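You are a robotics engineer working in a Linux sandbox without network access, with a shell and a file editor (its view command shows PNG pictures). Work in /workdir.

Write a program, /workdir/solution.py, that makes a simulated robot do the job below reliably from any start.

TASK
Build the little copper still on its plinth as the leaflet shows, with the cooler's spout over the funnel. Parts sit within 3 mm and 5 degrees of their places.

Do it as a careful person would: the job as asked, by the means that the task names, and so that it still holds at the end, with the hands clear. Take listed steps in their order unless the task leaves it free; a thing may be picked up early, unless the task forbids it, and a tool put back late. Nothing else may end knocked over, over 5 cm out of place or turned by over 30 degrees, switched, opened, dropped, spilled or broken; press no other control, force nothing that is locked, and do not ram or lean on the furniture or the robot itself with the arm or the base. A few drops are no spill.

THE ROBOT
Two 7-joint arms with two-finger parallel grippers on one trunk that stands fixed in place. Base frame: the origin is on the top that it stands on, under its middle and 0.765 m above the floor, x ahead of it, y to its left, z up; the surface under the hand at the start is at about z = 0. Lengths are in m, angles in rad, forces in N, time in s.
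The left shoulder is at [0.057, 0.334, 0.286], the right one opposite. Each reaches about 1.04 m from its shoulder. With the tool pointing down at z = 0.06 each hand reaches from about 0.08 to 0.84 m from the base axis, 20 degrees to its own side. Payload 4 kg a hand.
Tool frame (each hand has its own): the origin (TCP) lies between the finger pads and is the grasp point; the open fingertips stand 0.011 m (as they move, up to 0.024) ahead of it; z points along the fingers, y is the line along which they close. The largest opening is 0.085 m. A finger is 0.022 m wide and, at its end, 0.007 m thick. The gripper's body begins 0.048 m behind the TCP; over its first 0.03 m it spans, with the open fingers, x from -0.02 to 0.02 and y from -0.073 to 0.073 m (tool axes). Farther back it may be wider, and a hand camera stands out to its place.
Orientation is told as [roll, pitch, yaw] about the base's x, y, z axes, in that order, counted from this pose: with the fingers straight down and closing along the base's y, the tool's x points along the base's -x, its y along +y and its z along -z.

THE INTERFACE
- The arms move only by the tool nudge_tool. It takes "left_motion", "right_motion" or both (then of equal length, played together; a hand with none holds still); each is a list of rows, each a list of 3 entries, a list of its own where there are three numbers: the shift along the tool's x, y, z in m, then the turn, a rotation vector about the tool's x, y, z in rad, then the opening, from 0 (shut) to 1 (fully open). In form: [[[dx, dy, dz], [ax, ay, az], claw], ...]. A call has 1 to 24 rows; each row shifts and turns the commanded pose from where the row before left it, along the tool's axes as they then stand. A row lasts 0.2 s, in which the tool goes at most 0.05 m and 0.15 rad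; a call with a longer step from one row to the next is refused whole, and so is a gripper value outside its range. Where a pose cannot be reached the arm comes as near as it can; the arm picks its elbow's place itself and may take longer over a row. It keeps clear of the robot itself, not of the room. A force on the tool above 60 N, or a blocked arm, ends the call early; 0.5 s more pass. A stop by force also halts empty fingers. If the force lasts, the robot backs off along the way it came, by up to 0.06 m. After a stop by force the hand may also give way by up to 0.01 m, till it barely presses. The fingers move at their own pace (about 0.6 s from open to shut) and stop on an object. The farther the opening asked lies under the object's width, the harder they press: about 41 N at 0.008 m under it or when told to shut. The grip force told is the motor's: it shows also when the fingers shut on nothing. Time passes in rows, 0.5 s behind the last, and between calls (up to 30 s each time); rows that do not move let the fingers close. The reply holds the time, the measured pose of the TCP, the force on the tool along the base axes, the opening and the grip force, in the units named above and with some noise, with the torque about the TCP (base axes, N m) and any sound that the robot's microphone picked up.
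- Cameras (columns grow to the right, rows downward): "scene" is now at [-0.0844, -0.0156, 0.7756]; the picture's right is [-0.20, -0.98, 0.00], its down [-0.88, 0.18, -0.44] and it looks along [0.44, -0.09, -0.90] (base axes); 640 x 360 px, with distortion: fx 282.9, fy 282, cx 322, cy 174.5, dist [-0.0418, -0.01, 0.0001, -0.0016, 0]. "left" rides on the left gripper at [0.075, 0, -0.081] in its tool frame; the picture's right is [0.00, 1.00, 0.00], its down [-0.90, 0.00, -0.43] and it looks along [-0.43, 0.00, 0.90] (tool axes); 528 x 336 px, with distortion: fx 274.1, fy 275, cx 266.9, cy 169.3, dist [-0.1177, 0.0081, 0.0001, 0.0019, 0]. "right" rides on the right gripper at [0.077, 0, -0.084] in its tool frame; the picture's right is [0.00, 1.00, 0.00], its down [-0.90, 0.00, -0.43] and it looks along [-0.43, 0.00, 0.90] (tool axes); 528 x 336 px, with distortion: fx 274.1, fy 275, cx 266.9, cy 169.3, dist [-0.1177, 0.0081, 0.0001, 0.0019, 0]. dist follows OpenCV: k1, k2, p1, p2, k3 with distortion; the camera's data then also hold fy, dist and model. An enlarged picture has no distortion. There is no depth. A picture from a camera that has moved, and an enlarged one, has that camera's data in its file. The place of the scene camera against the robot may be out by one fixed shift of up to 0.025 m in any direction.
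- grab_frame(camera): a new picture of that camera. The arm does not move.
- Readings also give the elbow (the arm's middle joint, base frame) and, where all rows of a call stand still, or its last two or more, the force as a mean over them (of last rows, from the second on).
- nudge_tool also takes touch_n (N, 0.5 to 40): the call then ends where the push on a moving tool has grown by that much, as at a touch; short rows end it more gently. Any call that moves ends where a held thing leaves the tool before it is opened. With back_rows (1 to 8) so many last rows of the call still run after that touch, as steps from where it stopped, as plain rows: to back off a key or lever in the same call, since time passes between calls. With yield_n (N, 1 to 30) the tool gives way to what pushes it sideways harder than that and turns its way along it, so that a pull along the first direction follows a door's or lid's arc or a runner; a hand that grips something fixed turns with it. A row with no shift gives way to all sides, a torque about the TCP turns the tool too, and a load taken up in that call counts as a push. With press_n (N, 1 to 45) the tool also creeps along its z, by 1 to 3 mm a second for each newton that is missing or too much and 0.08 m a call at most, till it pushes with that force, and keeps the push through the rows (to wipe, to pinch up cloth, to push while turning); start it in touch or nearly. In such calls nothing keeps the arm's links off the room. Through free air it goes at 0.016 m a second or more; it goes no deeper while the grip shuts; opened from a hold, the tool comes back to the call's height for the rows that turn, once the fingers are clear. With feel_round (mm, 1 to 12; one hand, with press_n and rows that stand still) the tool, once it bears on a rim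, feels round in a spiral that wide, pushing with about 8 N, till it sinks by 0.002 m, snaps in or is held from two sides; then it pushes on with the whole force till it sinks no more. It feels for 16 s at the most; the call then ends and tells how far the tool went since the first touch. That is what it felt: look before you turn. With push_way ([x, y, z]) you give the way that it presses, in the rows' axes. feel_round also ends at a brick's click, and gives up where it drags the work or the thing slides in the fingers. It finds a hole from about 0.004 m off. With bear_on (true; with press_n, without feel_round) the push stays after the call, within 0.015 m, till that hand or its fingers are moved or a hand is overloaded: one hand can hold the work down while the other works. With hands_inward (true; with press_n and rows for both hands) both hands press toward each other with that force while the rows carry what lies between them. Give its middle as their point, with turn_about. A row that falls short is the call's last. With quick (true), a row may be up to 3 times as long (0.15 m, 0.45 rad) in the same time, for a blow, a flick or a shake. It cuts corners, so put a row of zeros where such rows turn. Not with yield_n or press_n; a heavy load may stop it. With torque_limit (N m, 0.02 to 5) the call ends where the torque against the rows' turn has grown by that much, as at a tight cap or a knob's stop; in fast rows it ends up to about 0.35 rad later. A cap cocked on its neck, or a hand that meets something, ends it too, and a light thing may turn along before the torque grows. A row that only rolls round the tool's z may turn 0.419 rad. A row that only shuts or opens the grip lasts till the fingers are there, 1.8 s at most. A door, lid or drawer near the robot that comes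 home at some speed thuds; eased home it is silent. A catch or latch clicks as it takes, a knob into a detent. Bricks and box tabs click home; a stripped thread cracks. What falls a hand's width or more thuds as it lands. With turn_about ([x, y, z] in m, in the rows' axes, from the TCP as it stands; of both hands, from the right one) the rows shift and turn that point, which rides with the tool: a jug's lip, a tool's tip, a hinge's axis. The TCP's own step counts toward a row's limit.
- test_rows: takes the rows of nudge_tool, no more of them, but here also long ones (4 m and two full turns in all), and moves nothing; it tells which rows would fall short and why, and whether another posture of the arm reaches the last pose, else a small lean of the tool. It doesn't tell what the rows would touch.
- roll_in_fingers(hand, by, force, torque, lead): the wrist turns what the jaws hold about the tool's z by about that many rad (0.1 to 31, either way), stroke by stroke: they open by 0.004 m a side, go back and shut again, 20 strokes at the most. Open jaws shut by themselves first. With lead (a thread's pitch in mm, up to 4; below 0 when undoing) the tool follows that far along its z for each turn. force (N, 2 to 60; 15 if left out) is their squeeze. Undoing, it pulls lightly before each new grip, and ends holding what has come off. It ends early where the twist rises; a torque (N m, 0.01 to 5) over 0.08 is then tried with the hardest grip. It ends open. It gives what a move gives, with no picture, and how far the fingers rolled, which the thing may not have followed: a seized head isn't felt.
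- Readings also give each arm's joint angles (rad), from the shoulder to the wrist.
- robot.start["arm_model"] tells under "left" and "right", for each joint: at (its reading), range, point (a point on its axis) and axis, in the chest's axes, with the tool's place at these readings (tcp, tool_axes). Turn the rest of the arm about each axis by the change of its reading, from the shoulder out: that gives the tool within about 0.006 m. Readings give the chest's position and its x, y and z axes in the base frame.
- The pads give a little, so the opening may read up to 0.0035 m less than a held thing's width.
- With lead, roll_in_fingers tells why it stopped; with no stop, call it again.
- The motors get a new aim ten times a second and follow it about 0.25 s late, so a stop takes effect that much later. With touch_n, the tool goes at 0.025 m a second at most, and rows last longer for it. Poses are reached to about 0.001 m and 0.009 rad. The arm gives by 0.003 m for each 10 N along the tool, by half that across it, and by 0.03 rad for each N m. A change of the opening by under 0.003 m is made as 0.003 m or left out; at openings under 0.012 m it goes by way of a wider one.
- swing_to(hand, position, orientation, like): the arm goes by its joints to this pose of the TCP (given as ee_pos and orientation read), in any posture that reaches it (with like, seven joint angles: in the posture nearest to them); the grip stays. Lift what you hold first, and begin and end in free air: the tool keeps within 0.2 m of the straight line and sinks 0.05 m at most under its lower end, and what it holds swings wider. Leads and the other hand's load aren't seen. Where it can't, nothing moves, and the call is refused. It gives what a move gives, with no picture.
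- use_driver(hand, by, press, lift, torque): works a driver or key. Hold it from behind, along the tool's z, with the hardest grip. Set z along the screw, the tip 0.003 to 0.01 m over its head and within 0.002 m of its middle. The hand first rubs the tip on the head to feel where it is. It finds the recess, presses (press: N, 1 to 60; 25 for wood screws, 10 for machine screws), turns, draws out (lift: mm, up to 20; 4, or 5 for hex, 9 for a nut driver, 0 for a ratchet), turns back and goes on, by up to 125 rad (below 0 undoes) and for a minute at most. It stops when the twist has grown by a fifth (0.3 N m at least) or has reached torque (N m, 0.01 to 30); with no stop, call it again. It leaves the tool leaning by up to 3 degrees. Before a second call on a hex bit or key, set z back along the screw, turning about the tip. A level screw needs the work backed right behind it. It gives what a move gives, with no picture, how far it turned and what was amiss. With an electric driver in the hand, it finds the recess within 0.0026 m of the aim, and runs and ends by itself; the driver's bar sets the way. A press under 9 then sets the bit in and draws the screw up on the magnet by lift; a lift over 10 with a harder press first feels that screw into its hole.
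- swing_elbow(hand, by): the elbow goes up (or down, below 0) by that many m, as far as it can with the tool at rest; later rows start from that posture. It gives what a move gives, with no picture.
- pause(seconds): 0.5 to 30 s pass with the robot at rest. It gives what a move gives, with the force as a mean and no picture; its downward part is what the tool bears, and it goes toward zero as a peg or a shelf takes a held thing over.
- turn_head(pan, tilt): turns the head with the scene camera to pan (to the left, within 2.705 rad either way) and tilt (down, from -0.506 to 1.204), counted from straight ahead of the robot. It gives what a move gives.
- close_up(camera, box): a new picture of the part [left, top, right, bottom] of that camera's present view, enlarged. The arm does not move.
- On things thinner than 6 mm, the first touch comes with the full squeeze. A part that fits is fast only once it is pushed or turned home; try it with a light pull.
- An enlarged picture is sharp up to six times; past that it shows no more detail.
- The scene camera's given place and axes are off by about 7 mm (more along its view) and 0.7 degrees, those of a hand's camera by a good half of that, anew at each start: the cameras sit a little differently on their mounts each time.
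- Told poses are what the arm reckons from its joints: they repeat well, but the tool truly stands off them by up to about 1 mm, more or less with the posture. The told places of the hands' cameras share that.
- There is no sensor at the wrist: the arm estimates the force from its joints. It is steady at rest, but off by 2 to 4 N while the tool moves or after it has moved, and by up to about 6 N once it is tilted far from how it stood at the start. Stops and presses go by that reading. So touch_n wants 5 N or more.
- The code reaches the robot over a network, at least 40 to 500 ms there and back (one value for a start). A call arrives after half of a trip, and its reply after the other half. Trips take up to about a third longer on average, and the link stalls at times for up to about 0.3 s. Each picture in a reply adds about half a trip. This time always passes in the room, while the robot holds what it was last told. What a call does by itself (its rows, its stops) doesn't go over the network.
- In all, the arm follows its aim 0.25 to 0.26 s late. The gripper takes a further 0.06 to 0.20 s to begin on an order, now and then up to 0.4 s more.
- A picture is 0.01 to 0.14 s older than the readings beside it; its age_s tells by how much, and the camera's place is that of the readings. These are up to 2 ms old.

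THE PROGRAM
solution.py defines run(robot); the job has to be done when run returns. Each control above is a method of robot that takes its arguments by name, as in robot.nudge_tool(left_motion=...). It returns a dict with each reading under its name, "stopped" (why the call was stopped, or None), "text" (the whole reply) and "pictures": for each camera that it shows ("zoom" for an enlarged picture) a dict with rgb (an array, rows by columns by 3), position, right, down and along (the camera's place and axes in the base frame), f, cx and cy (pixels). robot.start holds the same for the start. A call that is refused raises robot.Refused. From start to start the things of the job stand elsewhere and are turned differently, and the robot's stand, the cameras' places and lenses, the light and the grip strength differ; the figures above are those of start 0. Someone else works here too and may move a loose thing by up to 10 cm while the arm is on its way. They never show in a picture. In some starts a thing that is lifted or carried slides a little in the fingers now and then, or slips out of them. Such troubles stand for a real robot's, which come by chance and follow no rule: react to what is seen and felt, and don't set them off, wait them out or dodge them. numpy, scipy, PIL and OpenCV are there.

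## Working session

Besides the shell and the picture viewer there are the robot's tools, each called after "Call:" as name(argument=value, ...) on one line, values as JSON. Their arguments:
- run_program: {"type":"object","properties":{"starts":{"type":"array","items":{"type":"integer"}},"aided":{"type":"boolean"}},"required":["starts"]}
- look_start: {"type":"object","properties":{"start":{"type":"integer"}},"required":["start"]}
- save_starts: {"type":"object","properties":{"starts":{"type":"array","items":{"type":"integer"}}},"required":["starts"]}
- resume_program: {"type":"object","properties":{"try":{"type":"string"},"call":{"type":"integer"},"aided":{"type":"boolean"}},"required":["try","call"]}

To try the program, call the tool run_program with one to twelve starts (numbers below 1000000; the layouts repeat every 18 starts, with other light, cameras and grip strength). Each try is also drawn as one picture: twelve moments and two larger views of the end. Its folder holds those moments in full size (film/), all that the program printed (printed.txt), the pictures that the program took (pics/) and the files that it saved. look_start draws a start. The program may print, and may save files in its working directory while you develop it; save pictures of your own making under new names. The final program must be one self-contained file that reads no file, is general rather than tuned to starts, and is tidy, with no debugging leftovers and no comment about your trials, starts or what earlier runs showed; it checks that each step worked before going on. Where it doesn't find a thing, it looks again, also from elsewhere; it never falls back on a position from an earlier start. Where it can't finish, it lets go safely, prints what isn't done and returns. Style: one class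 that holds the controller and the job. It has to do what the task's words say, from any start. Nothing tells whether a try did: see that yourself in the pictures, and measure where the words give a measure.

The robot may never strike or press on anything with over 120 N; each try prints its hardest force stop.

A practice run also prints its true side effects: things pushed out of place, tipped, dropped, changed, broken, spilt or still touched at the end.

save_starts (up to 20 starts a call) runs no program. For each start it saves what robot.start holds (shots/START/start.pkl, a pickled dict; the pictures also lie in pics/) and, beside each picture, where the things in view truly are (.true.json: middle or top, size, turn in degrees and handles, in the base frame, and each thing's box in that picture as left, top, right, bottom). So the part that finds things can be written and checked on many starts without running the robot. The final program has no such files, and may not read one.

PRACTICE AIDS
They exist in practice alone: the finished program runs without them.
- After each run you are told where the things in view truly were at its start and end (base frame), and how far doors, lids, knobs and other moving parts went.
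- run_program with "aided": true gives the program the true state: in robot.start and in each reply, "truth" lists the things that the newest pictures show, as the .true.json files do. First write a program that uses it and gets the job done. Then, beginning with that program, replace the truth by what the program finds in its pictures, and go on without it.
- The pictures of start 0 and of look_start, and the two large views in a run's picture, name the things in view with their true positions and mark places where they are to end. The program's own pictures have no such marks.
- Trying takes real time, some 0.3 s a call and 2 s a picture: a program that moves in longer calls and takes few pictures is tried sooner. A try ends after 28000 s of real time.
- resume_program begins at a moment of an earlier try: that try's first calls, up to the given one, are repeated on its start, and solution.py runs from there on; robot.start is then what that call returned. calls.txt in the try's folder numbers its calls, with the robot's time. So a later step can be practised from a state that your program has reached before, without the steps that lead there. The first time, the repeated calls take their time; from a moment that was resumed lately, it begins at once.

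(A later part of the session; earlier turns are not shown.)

```bash
cd /workdir && wc -l dev/p*.py && cat dev/p7_job.py
```

```text
    88 dev/p0_head.py
   176 dev/p1_bodies.py
   239 dev/p2_fit.py
   121 dev/p3_kit.py
   232 dev/p4_search.py
   116 dev/p5_arm.py
   322 dev/p6_plan.py
   545 dev/p7_job.py
    21 dev/plantest.py
    17 dev/prof.py
  1877 total


# ------------------------------------------------------------------ the job

# Looks of the left hand, mirrored for the right: the spot (x, y), the tool's yaw and pitch (degrees), the distance.
TOUR = [(0.22, 0.36, 165, 0, 0.37), (0.29, 0.33, 90, 0, 0.37), (0.42, 0.36, 25, 0, 0.37), (0.26, 0.31, 20, 8, 0.37),
        (0.34, 0.06, -15, 0, 0.35), (0.40, 0.24, 180, 0, 0.37), (0.28, 0.17, 230, 10, 0.35)]
PLINTH_LOOKS = [(175, 0, 0.24), (85, -12, 0.27), (30, 18, 0.24)]
FAR_SPOTS = [(0.12, 0.45), (0.08, 0.17), (0.25, 0.0), (0.43, 0.1), (0.56, 0.38)]
SURVEY_BOX, WHOLE_BOX = [89, 5, 439, 228], [0, 0, 528, 336]
CROSS = np.array([[1, 0, 0], [-1, 0, 0], [0, 1, 0], [0, -1, 0]])
SQUEEZE, TOUCH, HOVER = 13 * MM, 8.0, 0.022
FEEDBACK = np.repeat([0.6, 0.3], 3)
WOUND_UP = 2.3
SEEN = 0.3
MAX_STEPS, MAX_TROUBLES = 64, 6


class StillBuilder:
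    """Drives the robot, keeps track of where things are, and builds the still.
    A step that goes wrong raises RuntimeError; a fresh look and another try follow."""

    def __init__(self, robot):
        self.robot, self.reading, self.lens = robot, robot.start, robot.start["pictures"]
        self.aim = {hand: self.tool(hand) for hand in HANDS}
        self.opening = dict.fromkeys(HANDS, MAX_OPENING)
        self.told_mount = {hand: np.linalg.inv(self.aim[hand]) @ camera_pose(self.lens[hand]) for hand in HANDS}
        self.mount = dict(self.told_mount)
        self.poses, self.built, self.held = {}, [], None
        self.shunned, self.refuted = ({name: [] for name in SEATS} for _ in range(2))
        self.doubts, self.tours = set(), Counter()

    # Moving

    def tool(self, hand):
        return tool_pose(self.reading[hand + "_ee_pos"], *self.reading[hand + "_orientation"])

    def holds(self, hand):
        return self.held is not None and self.held.hand == hand

    def move(self, hand, stops, step=ROW_SHIFT, **options):
        """Leads the tool straight from stop to stop; tells whether it got to the end.
        Rows count from the robot's own aim, of which the readings are a noisy copy."""
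        path = np.concatenate([straight(a, b, step) for a, b in zip([self.aim[hand], *stops], stops)])
        for first in range(0, len(path), CALL_ROWS):
            leg = path[first:first + CALL_ROWS]
            rows = rows_along(self.aim[hand], leg, self.opening[hand] / MAX_OPENING)
            self.reading = self.robot.nudge_tool(**{hand + "_motion": rows}, **options)
            tool, aim, stopped = self.tool(hand), leg[-1], self.reading["stopped"]
            if stopped:
                aim = min(straight(self.aim[hand], aim, 0.2 * MM), key=lambda pose: np.linalg.norm((pose - tool)[:3, 3]))
            gap = np.r_[(tool - aim)[:3, 3], turn_between(aim, tool)]
            near = np.linalg.norm(gap[:3]) < 7 * MM and np.linalg.norm(gap[3:]) < 0.04
            self.aim[hand] = tool if not near else aim if stopped else twisted(aim, gap * FEEDBACK, aim[:3, 3])
            if self.holds(hand) and self.reading[hand + "_width"] < self.held.width - 5 * MM:
                name, self.held = self.held.name, None
                raise RuntimeError(f"the {name} slipped out of the fingers")
            if stopped or not near:
                return False
        return True

    def go(self, hand, pose, step=ROW_SHIFT, **options):
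        return self.move(hand, [pose], step, **options)

    def set_fingers(self, hand, opening):
        self.opening[hand] = opening
        self.move(hand, [self.aim[hand]] * 2)

    def lift_to(self, hand, height, step=ROW_SHIFT):
        return self.go(hand, shifted(self.aim[hand], UP * max(height - self.aim[hand][2, 3], 0)), step)

    def draw_back(self, hand):
        """Backs the tool off along its own axis, which the arm may allow where it refuses other ways."""
        return self.go(hand, self.aim[hand] @ DRAWN_BACK, touch_n=TOUCH)

    def travel(self, hand, end, opening=None):
        """Takes the tool to a pose along a free route, with the other hand out of the way.
        Fingers that are to narrow do so before it, and those that are to widen after it."""
        other = HANDS[hand == "left"]
        if end is not PARKED[hand]:
            self.park(other)
            if np.abs(self.reading[hand + "_joint angles"][:3]).max() > WOUND_UP and not self.holds(hand):
                self.park(hand)
        opening = opening or self.opening[hand]
        load = to_world(self.held.pose, SHAPES[self.held.name].skin) if self.holds(hand) else np.zeros((0, 3))
        width = self.held.width if self.holds(hand) else min(opening, self.opening[hand])
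        route = plan_route(hand, self.aim[hand], end, width, load, obstacles_among(self.poses) + [(IDLE_HAND, self.aim[other])])
        if route is None:
            raise RuntimeError(f"the {hand} hand finds no free way")
        if opening < self.opening[hand]:
            self.set_fingers(hand, opening)
        if not self.move(hand, route):
            self.draw_back(hand)
            raise RuntimeError(f"the {hand} arm fell short of where it was sent")
        if opening > self.opening[hand]:
            self.set_fingers(hand, opening)

    def is_parked(self, hand):
        return np.linalg.norm((self.aim[hand] - PARKED[hand])[:3, 3]) < 0.02

    def park(self, hand):
        """Takes an empty hand out of the way, and its arm back to its home posture."""
        if not self.is_parked(hand):
            with suppress(RuntimeError):
                self.travel(hand, PARKED[hand])
        if not self.is_parked(hand) or np.abs(np.subtract(self.reading[hand + "_joint angles"], HOME_JOINTS)).max() > 0.8:
            self.unwind(hand)

    def unwind(self, hand):
        """Lifts an empty hand clear of everything and swings the arm to its home posture."""
        self.lift_to(hand, HOME[2, 3] + 0.02, 0.02)
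        self.reading = self.robot.swing_to(hand=hand, position=PARKED[hand][:3, 3].tolist(), like=HOME_JOINTS,
                                           orientation=[0.0, 0.0, SIDE[hand] * HOME_YAW])
        self.aim[hand] = self.tool(hand)

    # Seeing

    def look(self, hand, points=None, box=SURVEY_BOX):
        """A view of these points, or else of a box of the hand camera's picture."""
        if points is not None:
            box = zoom_box(self.lens[hand], self.tool(hand) @ self.mount[hand], points)
        picture = self.robot.close_up(camera=hand, box=box)["pictures"]["zoom"]
        tool = camera_pose(picture) @ np.linalg.inv(self.told_mount[hand])
        width = round(max(self.reading[hand + "_width"], 0), 3)
        fingers = [(finger, tool, -1.0 * MM) for finger in hand_shape(width).fingers]
        load = [(SHAPES[self.held.name], tool @ self.held.pose, -2 * MM)] if self.holds(hand) else []
        return view_of(picture, tool @ self.mount[hand], hand=hand, tool=tool, fingers=fingers, blockers=fingers + load)

    def look_from(self, hand, target, yaw, pitch, distance):
        """A wide view from a set stop, or from the nearest one that the arm and the still allow."""
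        fingers = hand_shape(MAX_OPENING)
        poses = np.array([aimed(self.mount[hand], target, SIDE[hand] * (yaw + turn), pitch, distance + more)
                          for more, turn in product((0, 0.04, 0.08, 0.12), (0, 15, -15, 30, -30))])
        free = np.isfinite(crowding(poses, fingers.skin, 0.02, obstacles_among(self.poses)[len(PILLARS):]))
        self.travel(hand, poses[np.argmax(free & (joint_room(hand, poses) > 0.03))], MAX_OPENING)
        return self.look(hand)

    def look_at(self, target, direction, distance, points=None):
        """A view of a target from about this direction, by the hand that suits best."""
        plans = {hand: plan_look(hand, self.mount[hand], target, direction, distance, obstacles_among(self.poses)) for hand in HANDS}
        hand = min(plans, key=lambda hand: plans[hand][0] + 2 * np.linalg.norm(self.aim[hand][:2, 3] - target[:2]))
        self.travel(hand, plans[hand][1], MAX_OPENING)
        return self.look(hand, points)

    def look_round(self, points):
        """Close views of these points from three sides."""
        middle = (points.min(axis=0) + points.max(axis=0)) / 2
        return [self.look_at(middle, UP + 0.55 * way, 0.22, points) for way in SPINS[::8, :3, 0]]

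    def tour(self, hand):
        """Views of this hand's half of the table, each time from slightly other places."""
        turn = (0, -12, 12)[self.tours[hand] % 3]
        self.tours[hand] += 1
        return [self.look_from(hand, (x, SIDE[hand] * y, 0.02), yaw + turn, *stop) for x, y, yaw, *stop in TOUR]

    def outline(self, name):
        return to_world(self.poses[name], SHAPES[name].skin)

    def others(self, name):
        return obstacles_among(self.poses, name)[len(PILLARS):]

    def loose(self):
        return [name for name in SEATS if name in self.poses and name not in self.built]

    def missing(self):
        return [name for name in SEATS if name not in self.poses]

    def next_part(self):
        return next((name for name in SEATS if name not in self.built), None)

    def sits(self, name, pose):
        return alike(SHAPES[name], pose, seat_of(name, self.poses), 2.5 * MM, 3 * DEG)

    def fit_standing(self, views, name, pose, shift):
        """Fits the plinth or a seated part, whose height is known."""
        turn = [0.002, 0.002, 0.005] if name == "plinth" else [0.01, 0.01, 0.03]
        return fit_pose(views, SHAPES[name], pose, [shift, shift, 0.05 * MM], turn, self.others(name))

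    def fit_seated(self, views, name, pose):
        """Fits a part in its seat, or askew there if that suits the views clearly better."""
        fit = self.fit_standing(views, name, pose, 1.5 * MM)
        free = fit_pose(views, SHAPES[name], pose, 3 * MM, 0.1, self.others(name), rounds=3)
        return free if free.support > fit.support + 0.08 and not self.sits(name, free.pose) else fit

    def fit_loose(self, views, name):
        return fit_resting(views, SHAPES[name], self.poses[name], 2 * MM, 0.06, self.others(name))

    def find_plinth(self, views):
        return search(views, OUTLINED_PLINTH, turned(range(0, 360, 4)), 0, *PLINTH_REGION, slack=4)[0].pose

    def survey(self):
        """Finds the plinth, sets the hand cameras right on it, and finds all else."""
        views = self.tour("left") + self.tour("right")
        plinth = self.find_plinth(views)
        near = [self.look_from(hand, plinth[:3, 3] + UP * 0.02, *stop) for hand in HANDS[::-1] for stop in PLINTH_LOOKS]
        corrections, plinth, trust = calibrate(views + near, SHAPES["plinth"], plinth)
        if trust < 5:
            raise RuntimeError("the plinth is not seen clearly")
        self.mount = {hand: self.mount[hand] @ corrections[hand] for hand in HANDS}
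        self.poses["plinth"] = plinth
        for name, region in FURNITURE.items():
            guesses = search(views, SHAPES[name], turned(np.arange(-21, 22, 1.5)), SHAPES[name].low[2], *np.array(region))
< truncated lines 240-295 >
...s[name]
        for name in self.built[::-1]:
            fit = self.fit_standing(views, name, self.poses[name], 2 * MM)
            if fit.count > 300 and fit.support < SEEN - 0.1:
                self.built.remove(name)
        for name in self.loose():
            fit = self.fit_loose(views, name)
            if fit.support > (CERTAIN if self.refuted[name] else SEEN):
                self.poses[name] = fit.pose
            elif fit.count > 100:
                del self.poses[name]
        if self.next_part() in self.missing():
            self.find_at_seat(self.next_part())
        self.find_missing(views)

    def find_yaw(self, name):
        """Reads the spin of the tub from its spout, or of the coil from its link, from
        three sides; one look does if it shows clearly that the part sits as it should."""
        shape, first, seat, views = SHAPES[name], self.poses[name], seat_of(name, self.poses), []
        for side in (0, 120, 240):
            outward = unit((first @ spun(side * DEG))[:3, :2] @ shape.telltale.centre[:2])
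            views.append(self.look_at(to_world(first, shape.centre), UP + 0.35 * outward, 0.2, self.outline(name)))
            fit = fit_pose(views, shape, self.poses[name], 2 * MM, 0.03, self.others(name))
            if fit.support < SEEN:
                raise RuntimeError(f"the {name} is not where it was")
            self.poses[name], margin = best_yaw(views, shape, fit.pose, self.others(name))
            if margin > 2.5 and alike(shape, self.poses[name], seat, 2.5 * MM, 2 * DEG):
                return

    def check_unmoved(self, views, names, occasion):
        """Raises if one of these things should show in the views but does not; once for each occasion."""
        for name in names:
            fit = fit_pose(views, SHAPES[name], self.poses[name], 1.5 * MM, 0.02, self.others(name), rounds=1)
            if fit.count > 80 and fit.support < SEEN - 0.05 and (occasion, name) not in self.doubts:
                self.doubts.add((occasion, name))
                raise RuntimeError(f"the {name} seems to have been moved")

    # Handling

    def follow(self, name, hand):
        """Fits a loose part anew from where a hand stands and tells whether it was there; if not, seeks it close by."""
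        centre = to_world(self.poses[name], SHAPES[name].centre)
        if self.confirm(name, [self.look(hand, self.outline(name))]):
            return True
        views = [self.look(hand, box=WHOLE_BOX), *self.look_round(centre + 0.11 * CROSS)]
        self.pick_out(views, [name], around(centre, 0.11))
        if name not in self.poses:
            raise RuntimeError(f"the {name} is not where it was")
        return False

    def approach(self, plan):
        """Brings the fingertips just before a part, fitting it anew on the way; tells whether the plan still holds."""
        name, hand = plan.name, plan.hand
        before, shape = self.poses[name], SHAPES[name]
        stand = before @ plan.grip @ DRAWN_BACK
        self.travel(hand, stand, plan.opening)
        neighbours = [other for other in self.loose() if 0 < np.linalg.norm((self.poses[other] - before)[:2, 3]) < 0.18]
        self.check_unmoved([self.look(hand, box=WHOLE_BOX)], neighbours, name)
        if not (self.follow(name, hand) and alike(shape, before, self.poses[name], 4 * MM, 6 * DEG)):
            return False
        pick, seen = self.poses[name] @ plan.grip, self.poses[name]
        clear = tip_ahead(plan.opening) + 8 * MM - to_local(plan.grip, shape.skin)[:, 2].min()
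        self.go(hand, pick @ pose_of(UP * (0.01 - STAND_OFF)))
        self.go(hand, pick @ pose_of(UP * -min(clear, STAND_OFF - 0.01)), touch_n=TOUCH)
        if self.confirm(name, [self.look(hand, self.outline(name))]) and alike(shape, seen, self.poses[name], 3 * MM, 6 * DEG):
            return True
        self.go(hand, stand, 0.02)
        self.poses.setdefault(name, seen)
        self.follow(name, hand)
        return False

    def pick_up(self, plan):
        """Grips a part that the fingertips stand before, and lifts it."""
        name, hand = plan.name, plan.hand
        pick = self.poses[name] @ plan.grip
        lifted = shifted(pick, plan.way * max(0.06, SEATS[name][0] * MM + 0.02))
        try:
            if self.move(hand, [pick @ pose_of(UP * z) for z in (to_local(pick, self.aim[hand][:3, 3])[2], -0.01)], touch_n=TOUCH):
                self.go(hand, pick, 3 * MM, touch_n=TOUCH)
            if np.linalg.norm((self.tool(hand) - pick)[:3, 3]) > 2.5 * MM:
                raise RuntimeError(f"the fingers met something on their way to the {name}")
            self.set_fingers(hand, max(plan.width - SQUEEZE, 0))
            if abs(self.reading[hand + "_width"] - plan.width + 1 * MM) > 3.5 * MM:
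                raise RuntimeError(f"the fingers did not close on the {name} as they should")
        except RuntimeError:
            self.set_fingers(hand, plan.opening)
            self.go(hand, pick @ DRAWN_BACK, 0.01)
            self.refuted[name].append(self.poses[name])
            raise
        origin, planned = self.poses.pop(name), np.linalg.inv(plan.grip)
        in_hand = np.linalg.inv(self.tool(hand)) @ origin
        in_hand[1, 3] = planned[1, 3]
        self.held = Record(name=name, hand=hand, width=plan.width, pose=in_hand, planned=planned, origin=[origin])
        self.refuted[name].clear()
        self.go(hand, shifted(pick, plan.way * 0.016), 5 * MM)
        if not (self.go(hand, lifted, 0.015) or self.draw_back(hand)):
            raise RuntimeError(f"the {name} does not come free")

    def load(self):
        return to_world(self.aim[self.held.hand] @ self.held.pose, SHAPES[self.held.name].skin)

    def refit_held(self, view):
        """Fits the held part anew; tells whether it still sits in the fingers as it did."""
        before, shape = self.held.pose, SHAPES[self.held.name]
        fit = fit_held(view, shape, before)
        if fit.support < SEEN:
            raise RuntimeError(f"the {self.held.name} is not seen in the fingers")
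        self.held.pose = fit.pose
        return alike(shape, before, fit.pose, 3 * MM, 4 * DEG)

    def place_for(self, goal):
        """The tool pose that brings the held part to a goal; a round part keeps its spin."""
        if SHAPES[self.held.name].round:
            goal = goal @ spun(turn_between(goal, self.aim[self.held.hand] @ self.held.pose) @ goal[:3, 2])
        return goal @ np.linalg.inv(self.held.pose)

    def carry(self, goals, rise):
        """Brings the held part over the goal that suits best as it is held; gives that goal's index."""
        hand = self.held.hand
        self.refit_held(self.look(hand, self.load()))
        plan = plan_place(self.held, self.aim[hand], goals, rise, obstacles_among(self.poses))
        if plan is None:
            raise RuntimeError(f"the {self.held.name} cannot be set down as it is held")
        self.travel(hand, shifted(plan.place, UP * (rise + HOVER)))
        return plan.index

    def is_free(self, hand, pose):
        skin = np.vstack([hand_shape(self.held.width).skin, to_world(self.held.pose, SHAPES[self.held.name].skin)])
        poses = straight(self.aim[hand], pose, 0.01)
        return joint_room(hand, poses).min() > 0 and np.isfinite(crowding(poses, skin, 6 * MM, obstacles_among(self.poses))).all()

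    def line_up(self, name, hand, height):
        """Fits the things that take the held part, from beside the seat and from over it,
        and the part itself; tells whether it still sits in the fingers as it did."""
        place = self.place_for(seat_of(name, self.poses))
        mouths = np.vstack([to_world(self.poses[host], np.multiply(point, MM)) + 0.032 * CROSS for host, point, _ in SEATS[name][1:]])
        toward = unit((place @ self.mount[hand] - place)[:3, 3] * [1, 1, 0])
        views = []
        for aside in (0.04, 0):
            hover = shifted(place, UP * height - toward * aside)
            if not aside or self.is_free(hand, hover):
                self.go(hand, hover, 0.02)
                views.append(self.look(hand, np.vstack([mouths, self.load()])))
        for host, _, _ in SEATS[name][1:]:
            fit = self.fit_standing(views, host, self.poses[host], 1.5 * MM)
            if fit.support > SEEN:
                self.poses[host] = fit.pose
            elif fit.count > 150 and fit.support < SEEN - 0.1:
                raise RuntimeError(f"the {host} is not where it was")
        return self.refit_held(views[-1])

    def lower(self, hand, place, rise, aside=0):
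        """Lowers the held part until it is borne, shifting it aside once it has entered,
        and tells whether that is at the place; if not, lifts it again."""
        self.go(hand, shifted(place, UP * (rise + 0.012)), 0.01)
        for offset, step in ((UP * (rise + 3 * MM), 5 * MM), (UP * (rise - 5 * MM), 2 * MM),
                             (aside + UP * 2 * MM, 4 * MM), (aside - UP * 6 * MM, 1.5 * MM)):
            if not self.go(hand, shifted(place, offset), step, touch_n=TOUCH):
                break
        down = -5 * MM < self.tool(hand)[2, 3] - place[2, 3] < SHAPES[self.held.name].slack
        if not down:
            self.lift_to(hand, place[2, 3] + rise + HOVER, 8 * MM)
        return down

    def let_go(self):
        held, hand, self.held = self.held, self.held.hand, None
        self.poses[held.name] = self.tool(hand) @ held.pose
        self.set_fingers(hand, held.width + RELEASE_SPARE)
        back = self.aim[hand] @ DRAWN_BACK
        self.go(hand, self.aim[hand] @ pose_of(UP * -0.02), 7 * MM)
        self.go(hand, back, 0.02)

    def seat(self):
        """Carries the held part to its seat, sets it in and checks that it sits."""
        name, hand, steady = self.held.name, self.held.hand, False
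        rise = SEATS[name][0] * MM
        for _ in range(5):
            if not steady:
                self.carry([seat_of(name, self.poses)], rise)
            steady = self.line_up(name, hand, rise + HOVER)
            if steady and self.lower(hand, self.place_for(seat_of(name, self.poses)), rise, centring(name, self.poses)):
                break
        else:
            raise RuntimeError(f"the {name} does not go in")
        self.let_go()
        self.poses[name][2, 3] = seat_of(name, self.poses)[2, 3]
        views = [self.look(hand, self.outline(name))]
        fit = self.fit_seated(views, name, self.poses[name])
        if fit.support < CERTAIN or not (SHAPES[name].telltale or self.sits(name, fit.pose)):
            views += self.look_round(self.outline(name))
            fit = self.fit_seated(views, name, self.poses[name])
        if fit.support < SEEN:
            raise RuntimeError(f"the {name} is not seen in its seat")
        self.poses[name] = fit.pose

    def put_aside(self, rests):
        """Sets the held part down at one of these poses, the first if it can; a spot that proves taken is struck off."""
        name, hand = self.held.name, self.held.hand
        for _ in range(4):
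            rest = rests[self.carry(rests, ASIDE_RISE)]
            if self.refit_held(self.look(hand, self.load())):
                if self.lower(hand, self.place_for(rest), ASIDE_RISE):
                    return self.let_go()
                rests = [other for other in rests if not alike(SHAPES[name], other, rest, 0.05, np.inf)] or rests
        raise RuntimeError(f"the {name} cannot be put down")

    def free_hands(self):
        """Puts a held part back, or else on a free spot, and takes both hands away."""
        if self.held:
            origin, self.held.origin = self.held.origin, []
            self.put_aside(origin + resting_poses(self.held.name, self.poses))
        for hand in sorted(HANDS, key=self.is_parked):
            self.park(hand) if self.poses else self.unwind(hand)

    # The job

    def advance(self, name):
        """Counts a part as built if it sits in its seat, or else makes one carry toward that."""
        if name not in self.poses:
            self.refuted[name].clear()
            raise RuntimeError(f"the {name} is not found")
        if SHAPES[name].telltale:
            self.find_yaw(name)
        seat = seat_of(name, self.poses)
        if self.sits(name, self.poses[name]):
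            self.poses[name] = pose_of([*self.poses[name][:2, 3], seat[2, 3]], UP * heading(self.poses[name]))
            self.built.append(name)
            return
        for _ in range(4):
            plan = plan_step(name, self.poses, self.loose(), self.shunned)
            if plan is None:
                raise RuntimeError(f"no grip can take the {name}" if self.study(name) else f"the {name} is not where it was")
            self.shunned[plan.name].append(self.poses[plan.name] @ plan.grip)
            if self.approach(plan):
                break
            self.shunned[plan.name].pop()
        else:
            raise RuntimeError(f"the {plan.name} is not seen the same way twice")
        self.pick_up(plan)
        if np.allclose(plan.goal, seat):
            self.seat()
        else:
            self.put_aside([plan.goal, *resting_poses(plan.name, self.poses)])
            self.follow(plan.name, plan.hand)
        self.shunned[plan.name].clear()

    def inspect(self):
        """Looks at the finished still from both sides."""
        middle, outline = self.poses["plinth"][:3, 3] + UP * 0.12, np.vstack([self.outline(name) for name in SEATS])
        views = [self.look_at(middle, np.array([-0.5, side, 1.0]), 0.33, outline) for side in (0.6, -0.6)]
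        self.check_unmoved(views, self.built, "inspection")

    def build(self):
        troubles, in_doubt = Counter(), True
        for _ in range(MAX_STEPS):
            name = self.next_part()
            try:
                if in_doubt:
                    self.free_hands()
                    self.take_stock() if self.poses else self.survey()
                    in_doubt = False
                elif name:
                    self.advance(name)
                else:
                    self.inspect()
                    break
            except (RuntimeError, self.robot.Refused) as trouble:
                print(trouble)
                troubles[name], in_doubt = troubles[name] + 1, True
                if troubles[name] > MAX_TROUBLES:
                    break
        self.finish()

    def finish(self):
        """Lets go of anything still held where it is borne, parks both hands and tells what is not done."""
        if self.held:
            hand = self.held.hand
            self.go(hand, shifted(self.aim[hand], UP * (-self.load()[:, 2].min() - 5 * MM)), touch_n=TOUCH)
            self.let_go()
        for hand in sorted(HANDS, key=self.is_parked):
            with suppress(self.robot.Refused):
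                self.park(hand)
        left = [name for name in SEATS if name not in self.built]
        print("Not built in: " + ", ".join(left) if left else "The still is built.")


def run(robot):
    StillBuilder(robot).build()
```

```bash
cd /workdir && cat dev/p5_arm.py && cat /tmp/q16.py && cat dev/build.sh
```

```text
# ---------------------------------------------------------- arms and hands

HANDS = ("left", "right")
SIDE = {"left": 1.0, "right": -1.0}
SHOULDER = np.array([0.06, 0.33, 0.286])
UPPER_ARM, FOREARM, WRIST_TO_TCP = 0.421, 0.314, 0.3095
SWIVEL = 30 * DEG
FINGERS_DOWN = np.diag([-1.0, 1.0, -1.0])
MAX_OPENING = 0.085
ROW_SHIFT, ROW_TURN, CALL_ROWS = 0.04, 0.135, 24


def tool_pose(position, roll=0.0, pitch=0.0, yaw=0.0):
    pose = pose_of(position)
    pose[:3, :3] = Rotation.from_euler("xyz", [roll, pitch, yaw]).as_matrix() @ FINGERS_DOWN
    return pose


def for_hand(hand, poses):
    """Mirrors tool poses of the left hand to this hand, or back."""
    mirror = np.diag([1, SIDE[hand], 1, 1])
    return mirror @ poses @ mirror


def forearms(wrists, swivel):
    """For stacked places of the left wrist, with the elbow swung out this far: the
    forearm's axes (y through the elbow's hinge, z along), the elbow's angle and its height."""
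    span, way = np.linalg.norm(wrists - SHOULDER, axis=1, keepdims=True), unit(wrists - SHOULDER)
    ahead = np.clip((span ** 2 + UPPER_ARM ** 2 - FOREARM ** 2) / (2 * span * UPPER_ARM), -0.9999, 0.9999)
    over = unit(UP - way * way[:, 2:])
    upper = ahead * way + np.sqrt(1 - ahead ** 2) * (np.cos(swivel) * over + np.sin(swivel) * np.cross(over, way))
    along = unit(span * way - UPPER_ARM * upper)
    hinge = unit(np.cross(upper, along))
    return np.stack([np.cross(hinge, along), hinge, along], -1), angle_between(upper, along), SHOULDER[2] + UPPER_ARM * upper[:, 2]


def wrist_joints(hand, poses, swivel):
    """The last four joint angles and the elbow's height for stacked tool poses."""
    poses = for_hand(hand, poses)
    axes, q4, elbow = forearms(poses[:, :3, 3] - WRIST_TO_TCP * poses[:, :3, 2], swivel)
    turn = np.moveaxis(np.swapaxes(axes, 1, 2) @ poses[:, :3, :3], 0, -1)
    return q4, np.arctan2(turn[1, 2], turn[0, 2]), np.arccos(np.clip(turn[2, 2], -1, 1)), np.arctan2(-turn[2, 1], turn[2, 0]), elbow


def joint_room(hand, poses):
    """How far (rad) stacked tool poses keep from joint limits, from stretched joints and from a low elbow."""
    q4, q5, q6, q7, elbow = np.stack([wrist_joints(hand, poses, swivel) for swivel in (0, SWIVEL)], axis=1)
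    q7 = np.unwrap(q7, axis=0)
    return np.min([4 * (2.5 - q4), q4 - 0.5, 2.6 - np.abs(q5), 2 * (q6 - 0.2), 1.95 - q6, 3.0 - np.abs(q7), 6 * (elbow - 0.35)], axis=(0, 1))


def tip_ahead(opening):
    """How far the fingertips stand ahead of the TCP; they swing on links."""
    return np.sqrt(0.057 ** 2 - (opening / 2 - 0.005) ** 2) - 0.0325


@cache
def hand_shape(opening):
    """The gripper with its camera and wrist in the tool's frame, and the room that each skin point needs."""
    y, tip = opening / 2 / MM, tip_ahead(opening) / MM
    knuckle = -62 - 25 * (y / 42.5) ** 1.3
    finger = [((-11, y, tip - 4), (11, y + 7, tip), 4), ((-11, y, tip - 38), (11, y + 7, tip - 4), 6),
              ((-7, y + 7, tip - 38), (7, y + 13.5, tip - 7), 8), ((-15, y, tip - 50), (15, y + 16, tip - 38), 11),
              ((-15, y + 8, tip - 62), (15, y + 34, tip - 44), 14), ((-14, 30, knuckle - 7), (14, max(66, y + 31), tip - 62), 20)]
    other = [((a[0], -b[1], a[2]), (b[0], -a[1], b[2]), step) for a, b, step in finger]
    body = [((-20, -41, -98), (20, 41, -48), 17), ((-55, -13, -118), (-32, 13, -82), 20),
            ((65, -15, -115), (99, 15, -86), 16), ((35, -54, -168), (80, 54, -140), 30)]
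    blocks = [block(a, b, step, shows_edges=False) for a, b, step in finger + other + body]
    wrist = [[0.042 * np.cos(a), 0.042 * np.sin(a), z] for z in np.arange(-0.1, -0.37, -0.025) for a in np.arange(10) * np.pi / 5]
    skin = np.vstack([b.skin for b in blocks] + [wrist])
    room = np.interp(skin[:, 2] / MM, [-150, tip - 45, tip - 15], [12 * MM, 5 * MM, 1.5 * MM])
    return Record(skin=skin, room=room, hull=ConvexHull(skin).vertices,
                  fingers=[shape_of(*blocks[:6]), shape_of(*blocks[6:12]), shape_of(blocks[12])])


def straight(start, end, step=ROW_SHIFT):
    """Poses on the straight way from one pose to another, without the first."""
    shift, turn = end[:3, 3] - start[:3, 3], turn_between(start, end)
    count = int(max(np.linalg.norm(shift) / step, np.linalg.norm(turn) / ROW_TURN)) + 1
    return np.array([twisted(start, np.r_[shift, turn] * k / count, start[:3, 3]) for k in range(1, count + 1)])


def sweep(hand, start, end):
    """Poses from start to end, a row apart, with the wrist going round the
    shoulder, its joints turning evenly and the tool's height changing evenly."""
    def between(pair):
        return np.linspace(*pair, 241)

    ends = for_hand(hand, np.array([start, end]))
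    joints = between(np.transpose(wrist_joints("left", ends, SWIVEL / 2)[1:4]))
    turns = Rotation.from_euler("ZYZ", joints + [0, 0, np.pi]).as_matrix()
    wrists = ends[:, :3, 3] - WRIST_TO_TCP * ends[:, :3, 2]
    flat = (wrists - SHOULDER) @ [1, 1j, 0]
    flat = between(np.abs(flat)) * np.exp(1j * between(np.angle(flat)))
    wrists, poses = np.c_[SHOULDER[0] + flat.real, SHOULDER[1] + flat.imag, between(wrists[:, 2])], between(ends)
    for _ in range(6):
        poses[:, :3, :3] = forearms(wrists, SWIVEL / 2)[0] @ turns
        poses[:, :3, 3] = wrists + WRIST_TO_TCP * poses[:, :3, 2]
        wrists[:, 2] += 0.5 * (between(ends[:, 2, 3]) - poses[:, 2, 3])
    steps = np.diff(poses, axis=0)
    rows = np.cumsum(np.maximum(np.linalg.norm(steps[:, :3, 3], axis=1) / ROW_SHIFT,
                                np.linalg.norm(steps[:, :3, :3], axis=(1, 2)) / (2 ** 0.5 * ROW_TURN)))
    marks = np.linspace(0, rows[-1], 2 + int(1.15 * rows[-1]))[1:-1]
    return [*for_hand(hand, poses[np.searchsorted(rows, marks)]), end]


def rows_along(start, path, claw):
    """The rows of nudge_tool that lead through a path of poses."""
    rows = []
    for pose in path:
        step = np.linalg.inv(start) @ pose
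        rows.append([step[:3, 3].tolist(), Rotation.from_matrix(step[:3, :3]).as_rotvec().tolist(), claw])
        start = pose
    return rows

import sys,re; sys.path.insert(0,'/workdir/dev')
from logv import *
for run in sys.argv[1:]:
    L=load(run); lines=open(f'/workdir/runs/{run}/log.txt').read().split('\n'); out=[]; out2=[]
    for i,l in enumerate(lines):
        m=re.search(r' seated (\w+) 1 sup \S+ n \d+ \[([^]]*)\]',l)
        if not m or m[1] in('pipe','coil','tub'): continue
        k=int(re.search(r'#(\d+)',[x for x in lines[:i] if ' look ' in x][-1])[1]); p=L['pics'][k]
        d=np.array(m[2].split(),float); cam=(p['camera']-p['tool'])[:3,3]; x=p['tool'][:3,0]
        t=p['tool'][:3,:3].T@d
        out.append('%s%s %4.0f°(%4.1f,%4.1f)'%(m[1][:3],p['hand'][0].upper(),np.degrees(np.arctan2(x[1],x[0])),*d[:2])); out2.append('%s%s      (%4.1f,%4.1f)'%(m[1][:3],p['hand'][0].upper(),*t[:2]))
    print(run[4:]); print('  W',' '.join(out)); print('  T',' '.join(out2))
#!/bin/sh
# dev/build.sh [dev [share always]]: joins the pieces into solution.py, with the logging tail (and forced drops) if asked
cd /workdir && cat dev/p[0-9]_*.py > solution.py
[ "$1" = dev ] && cat dev/tail.py >> solution.py
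[ -n "$2" ] && echo "DROP_SHARE=$2; DROP_ALWAYS='$3'.split()" >> solution.py
python -c "import solution" && wc -l solution.py; rm -rf __pycache__
```

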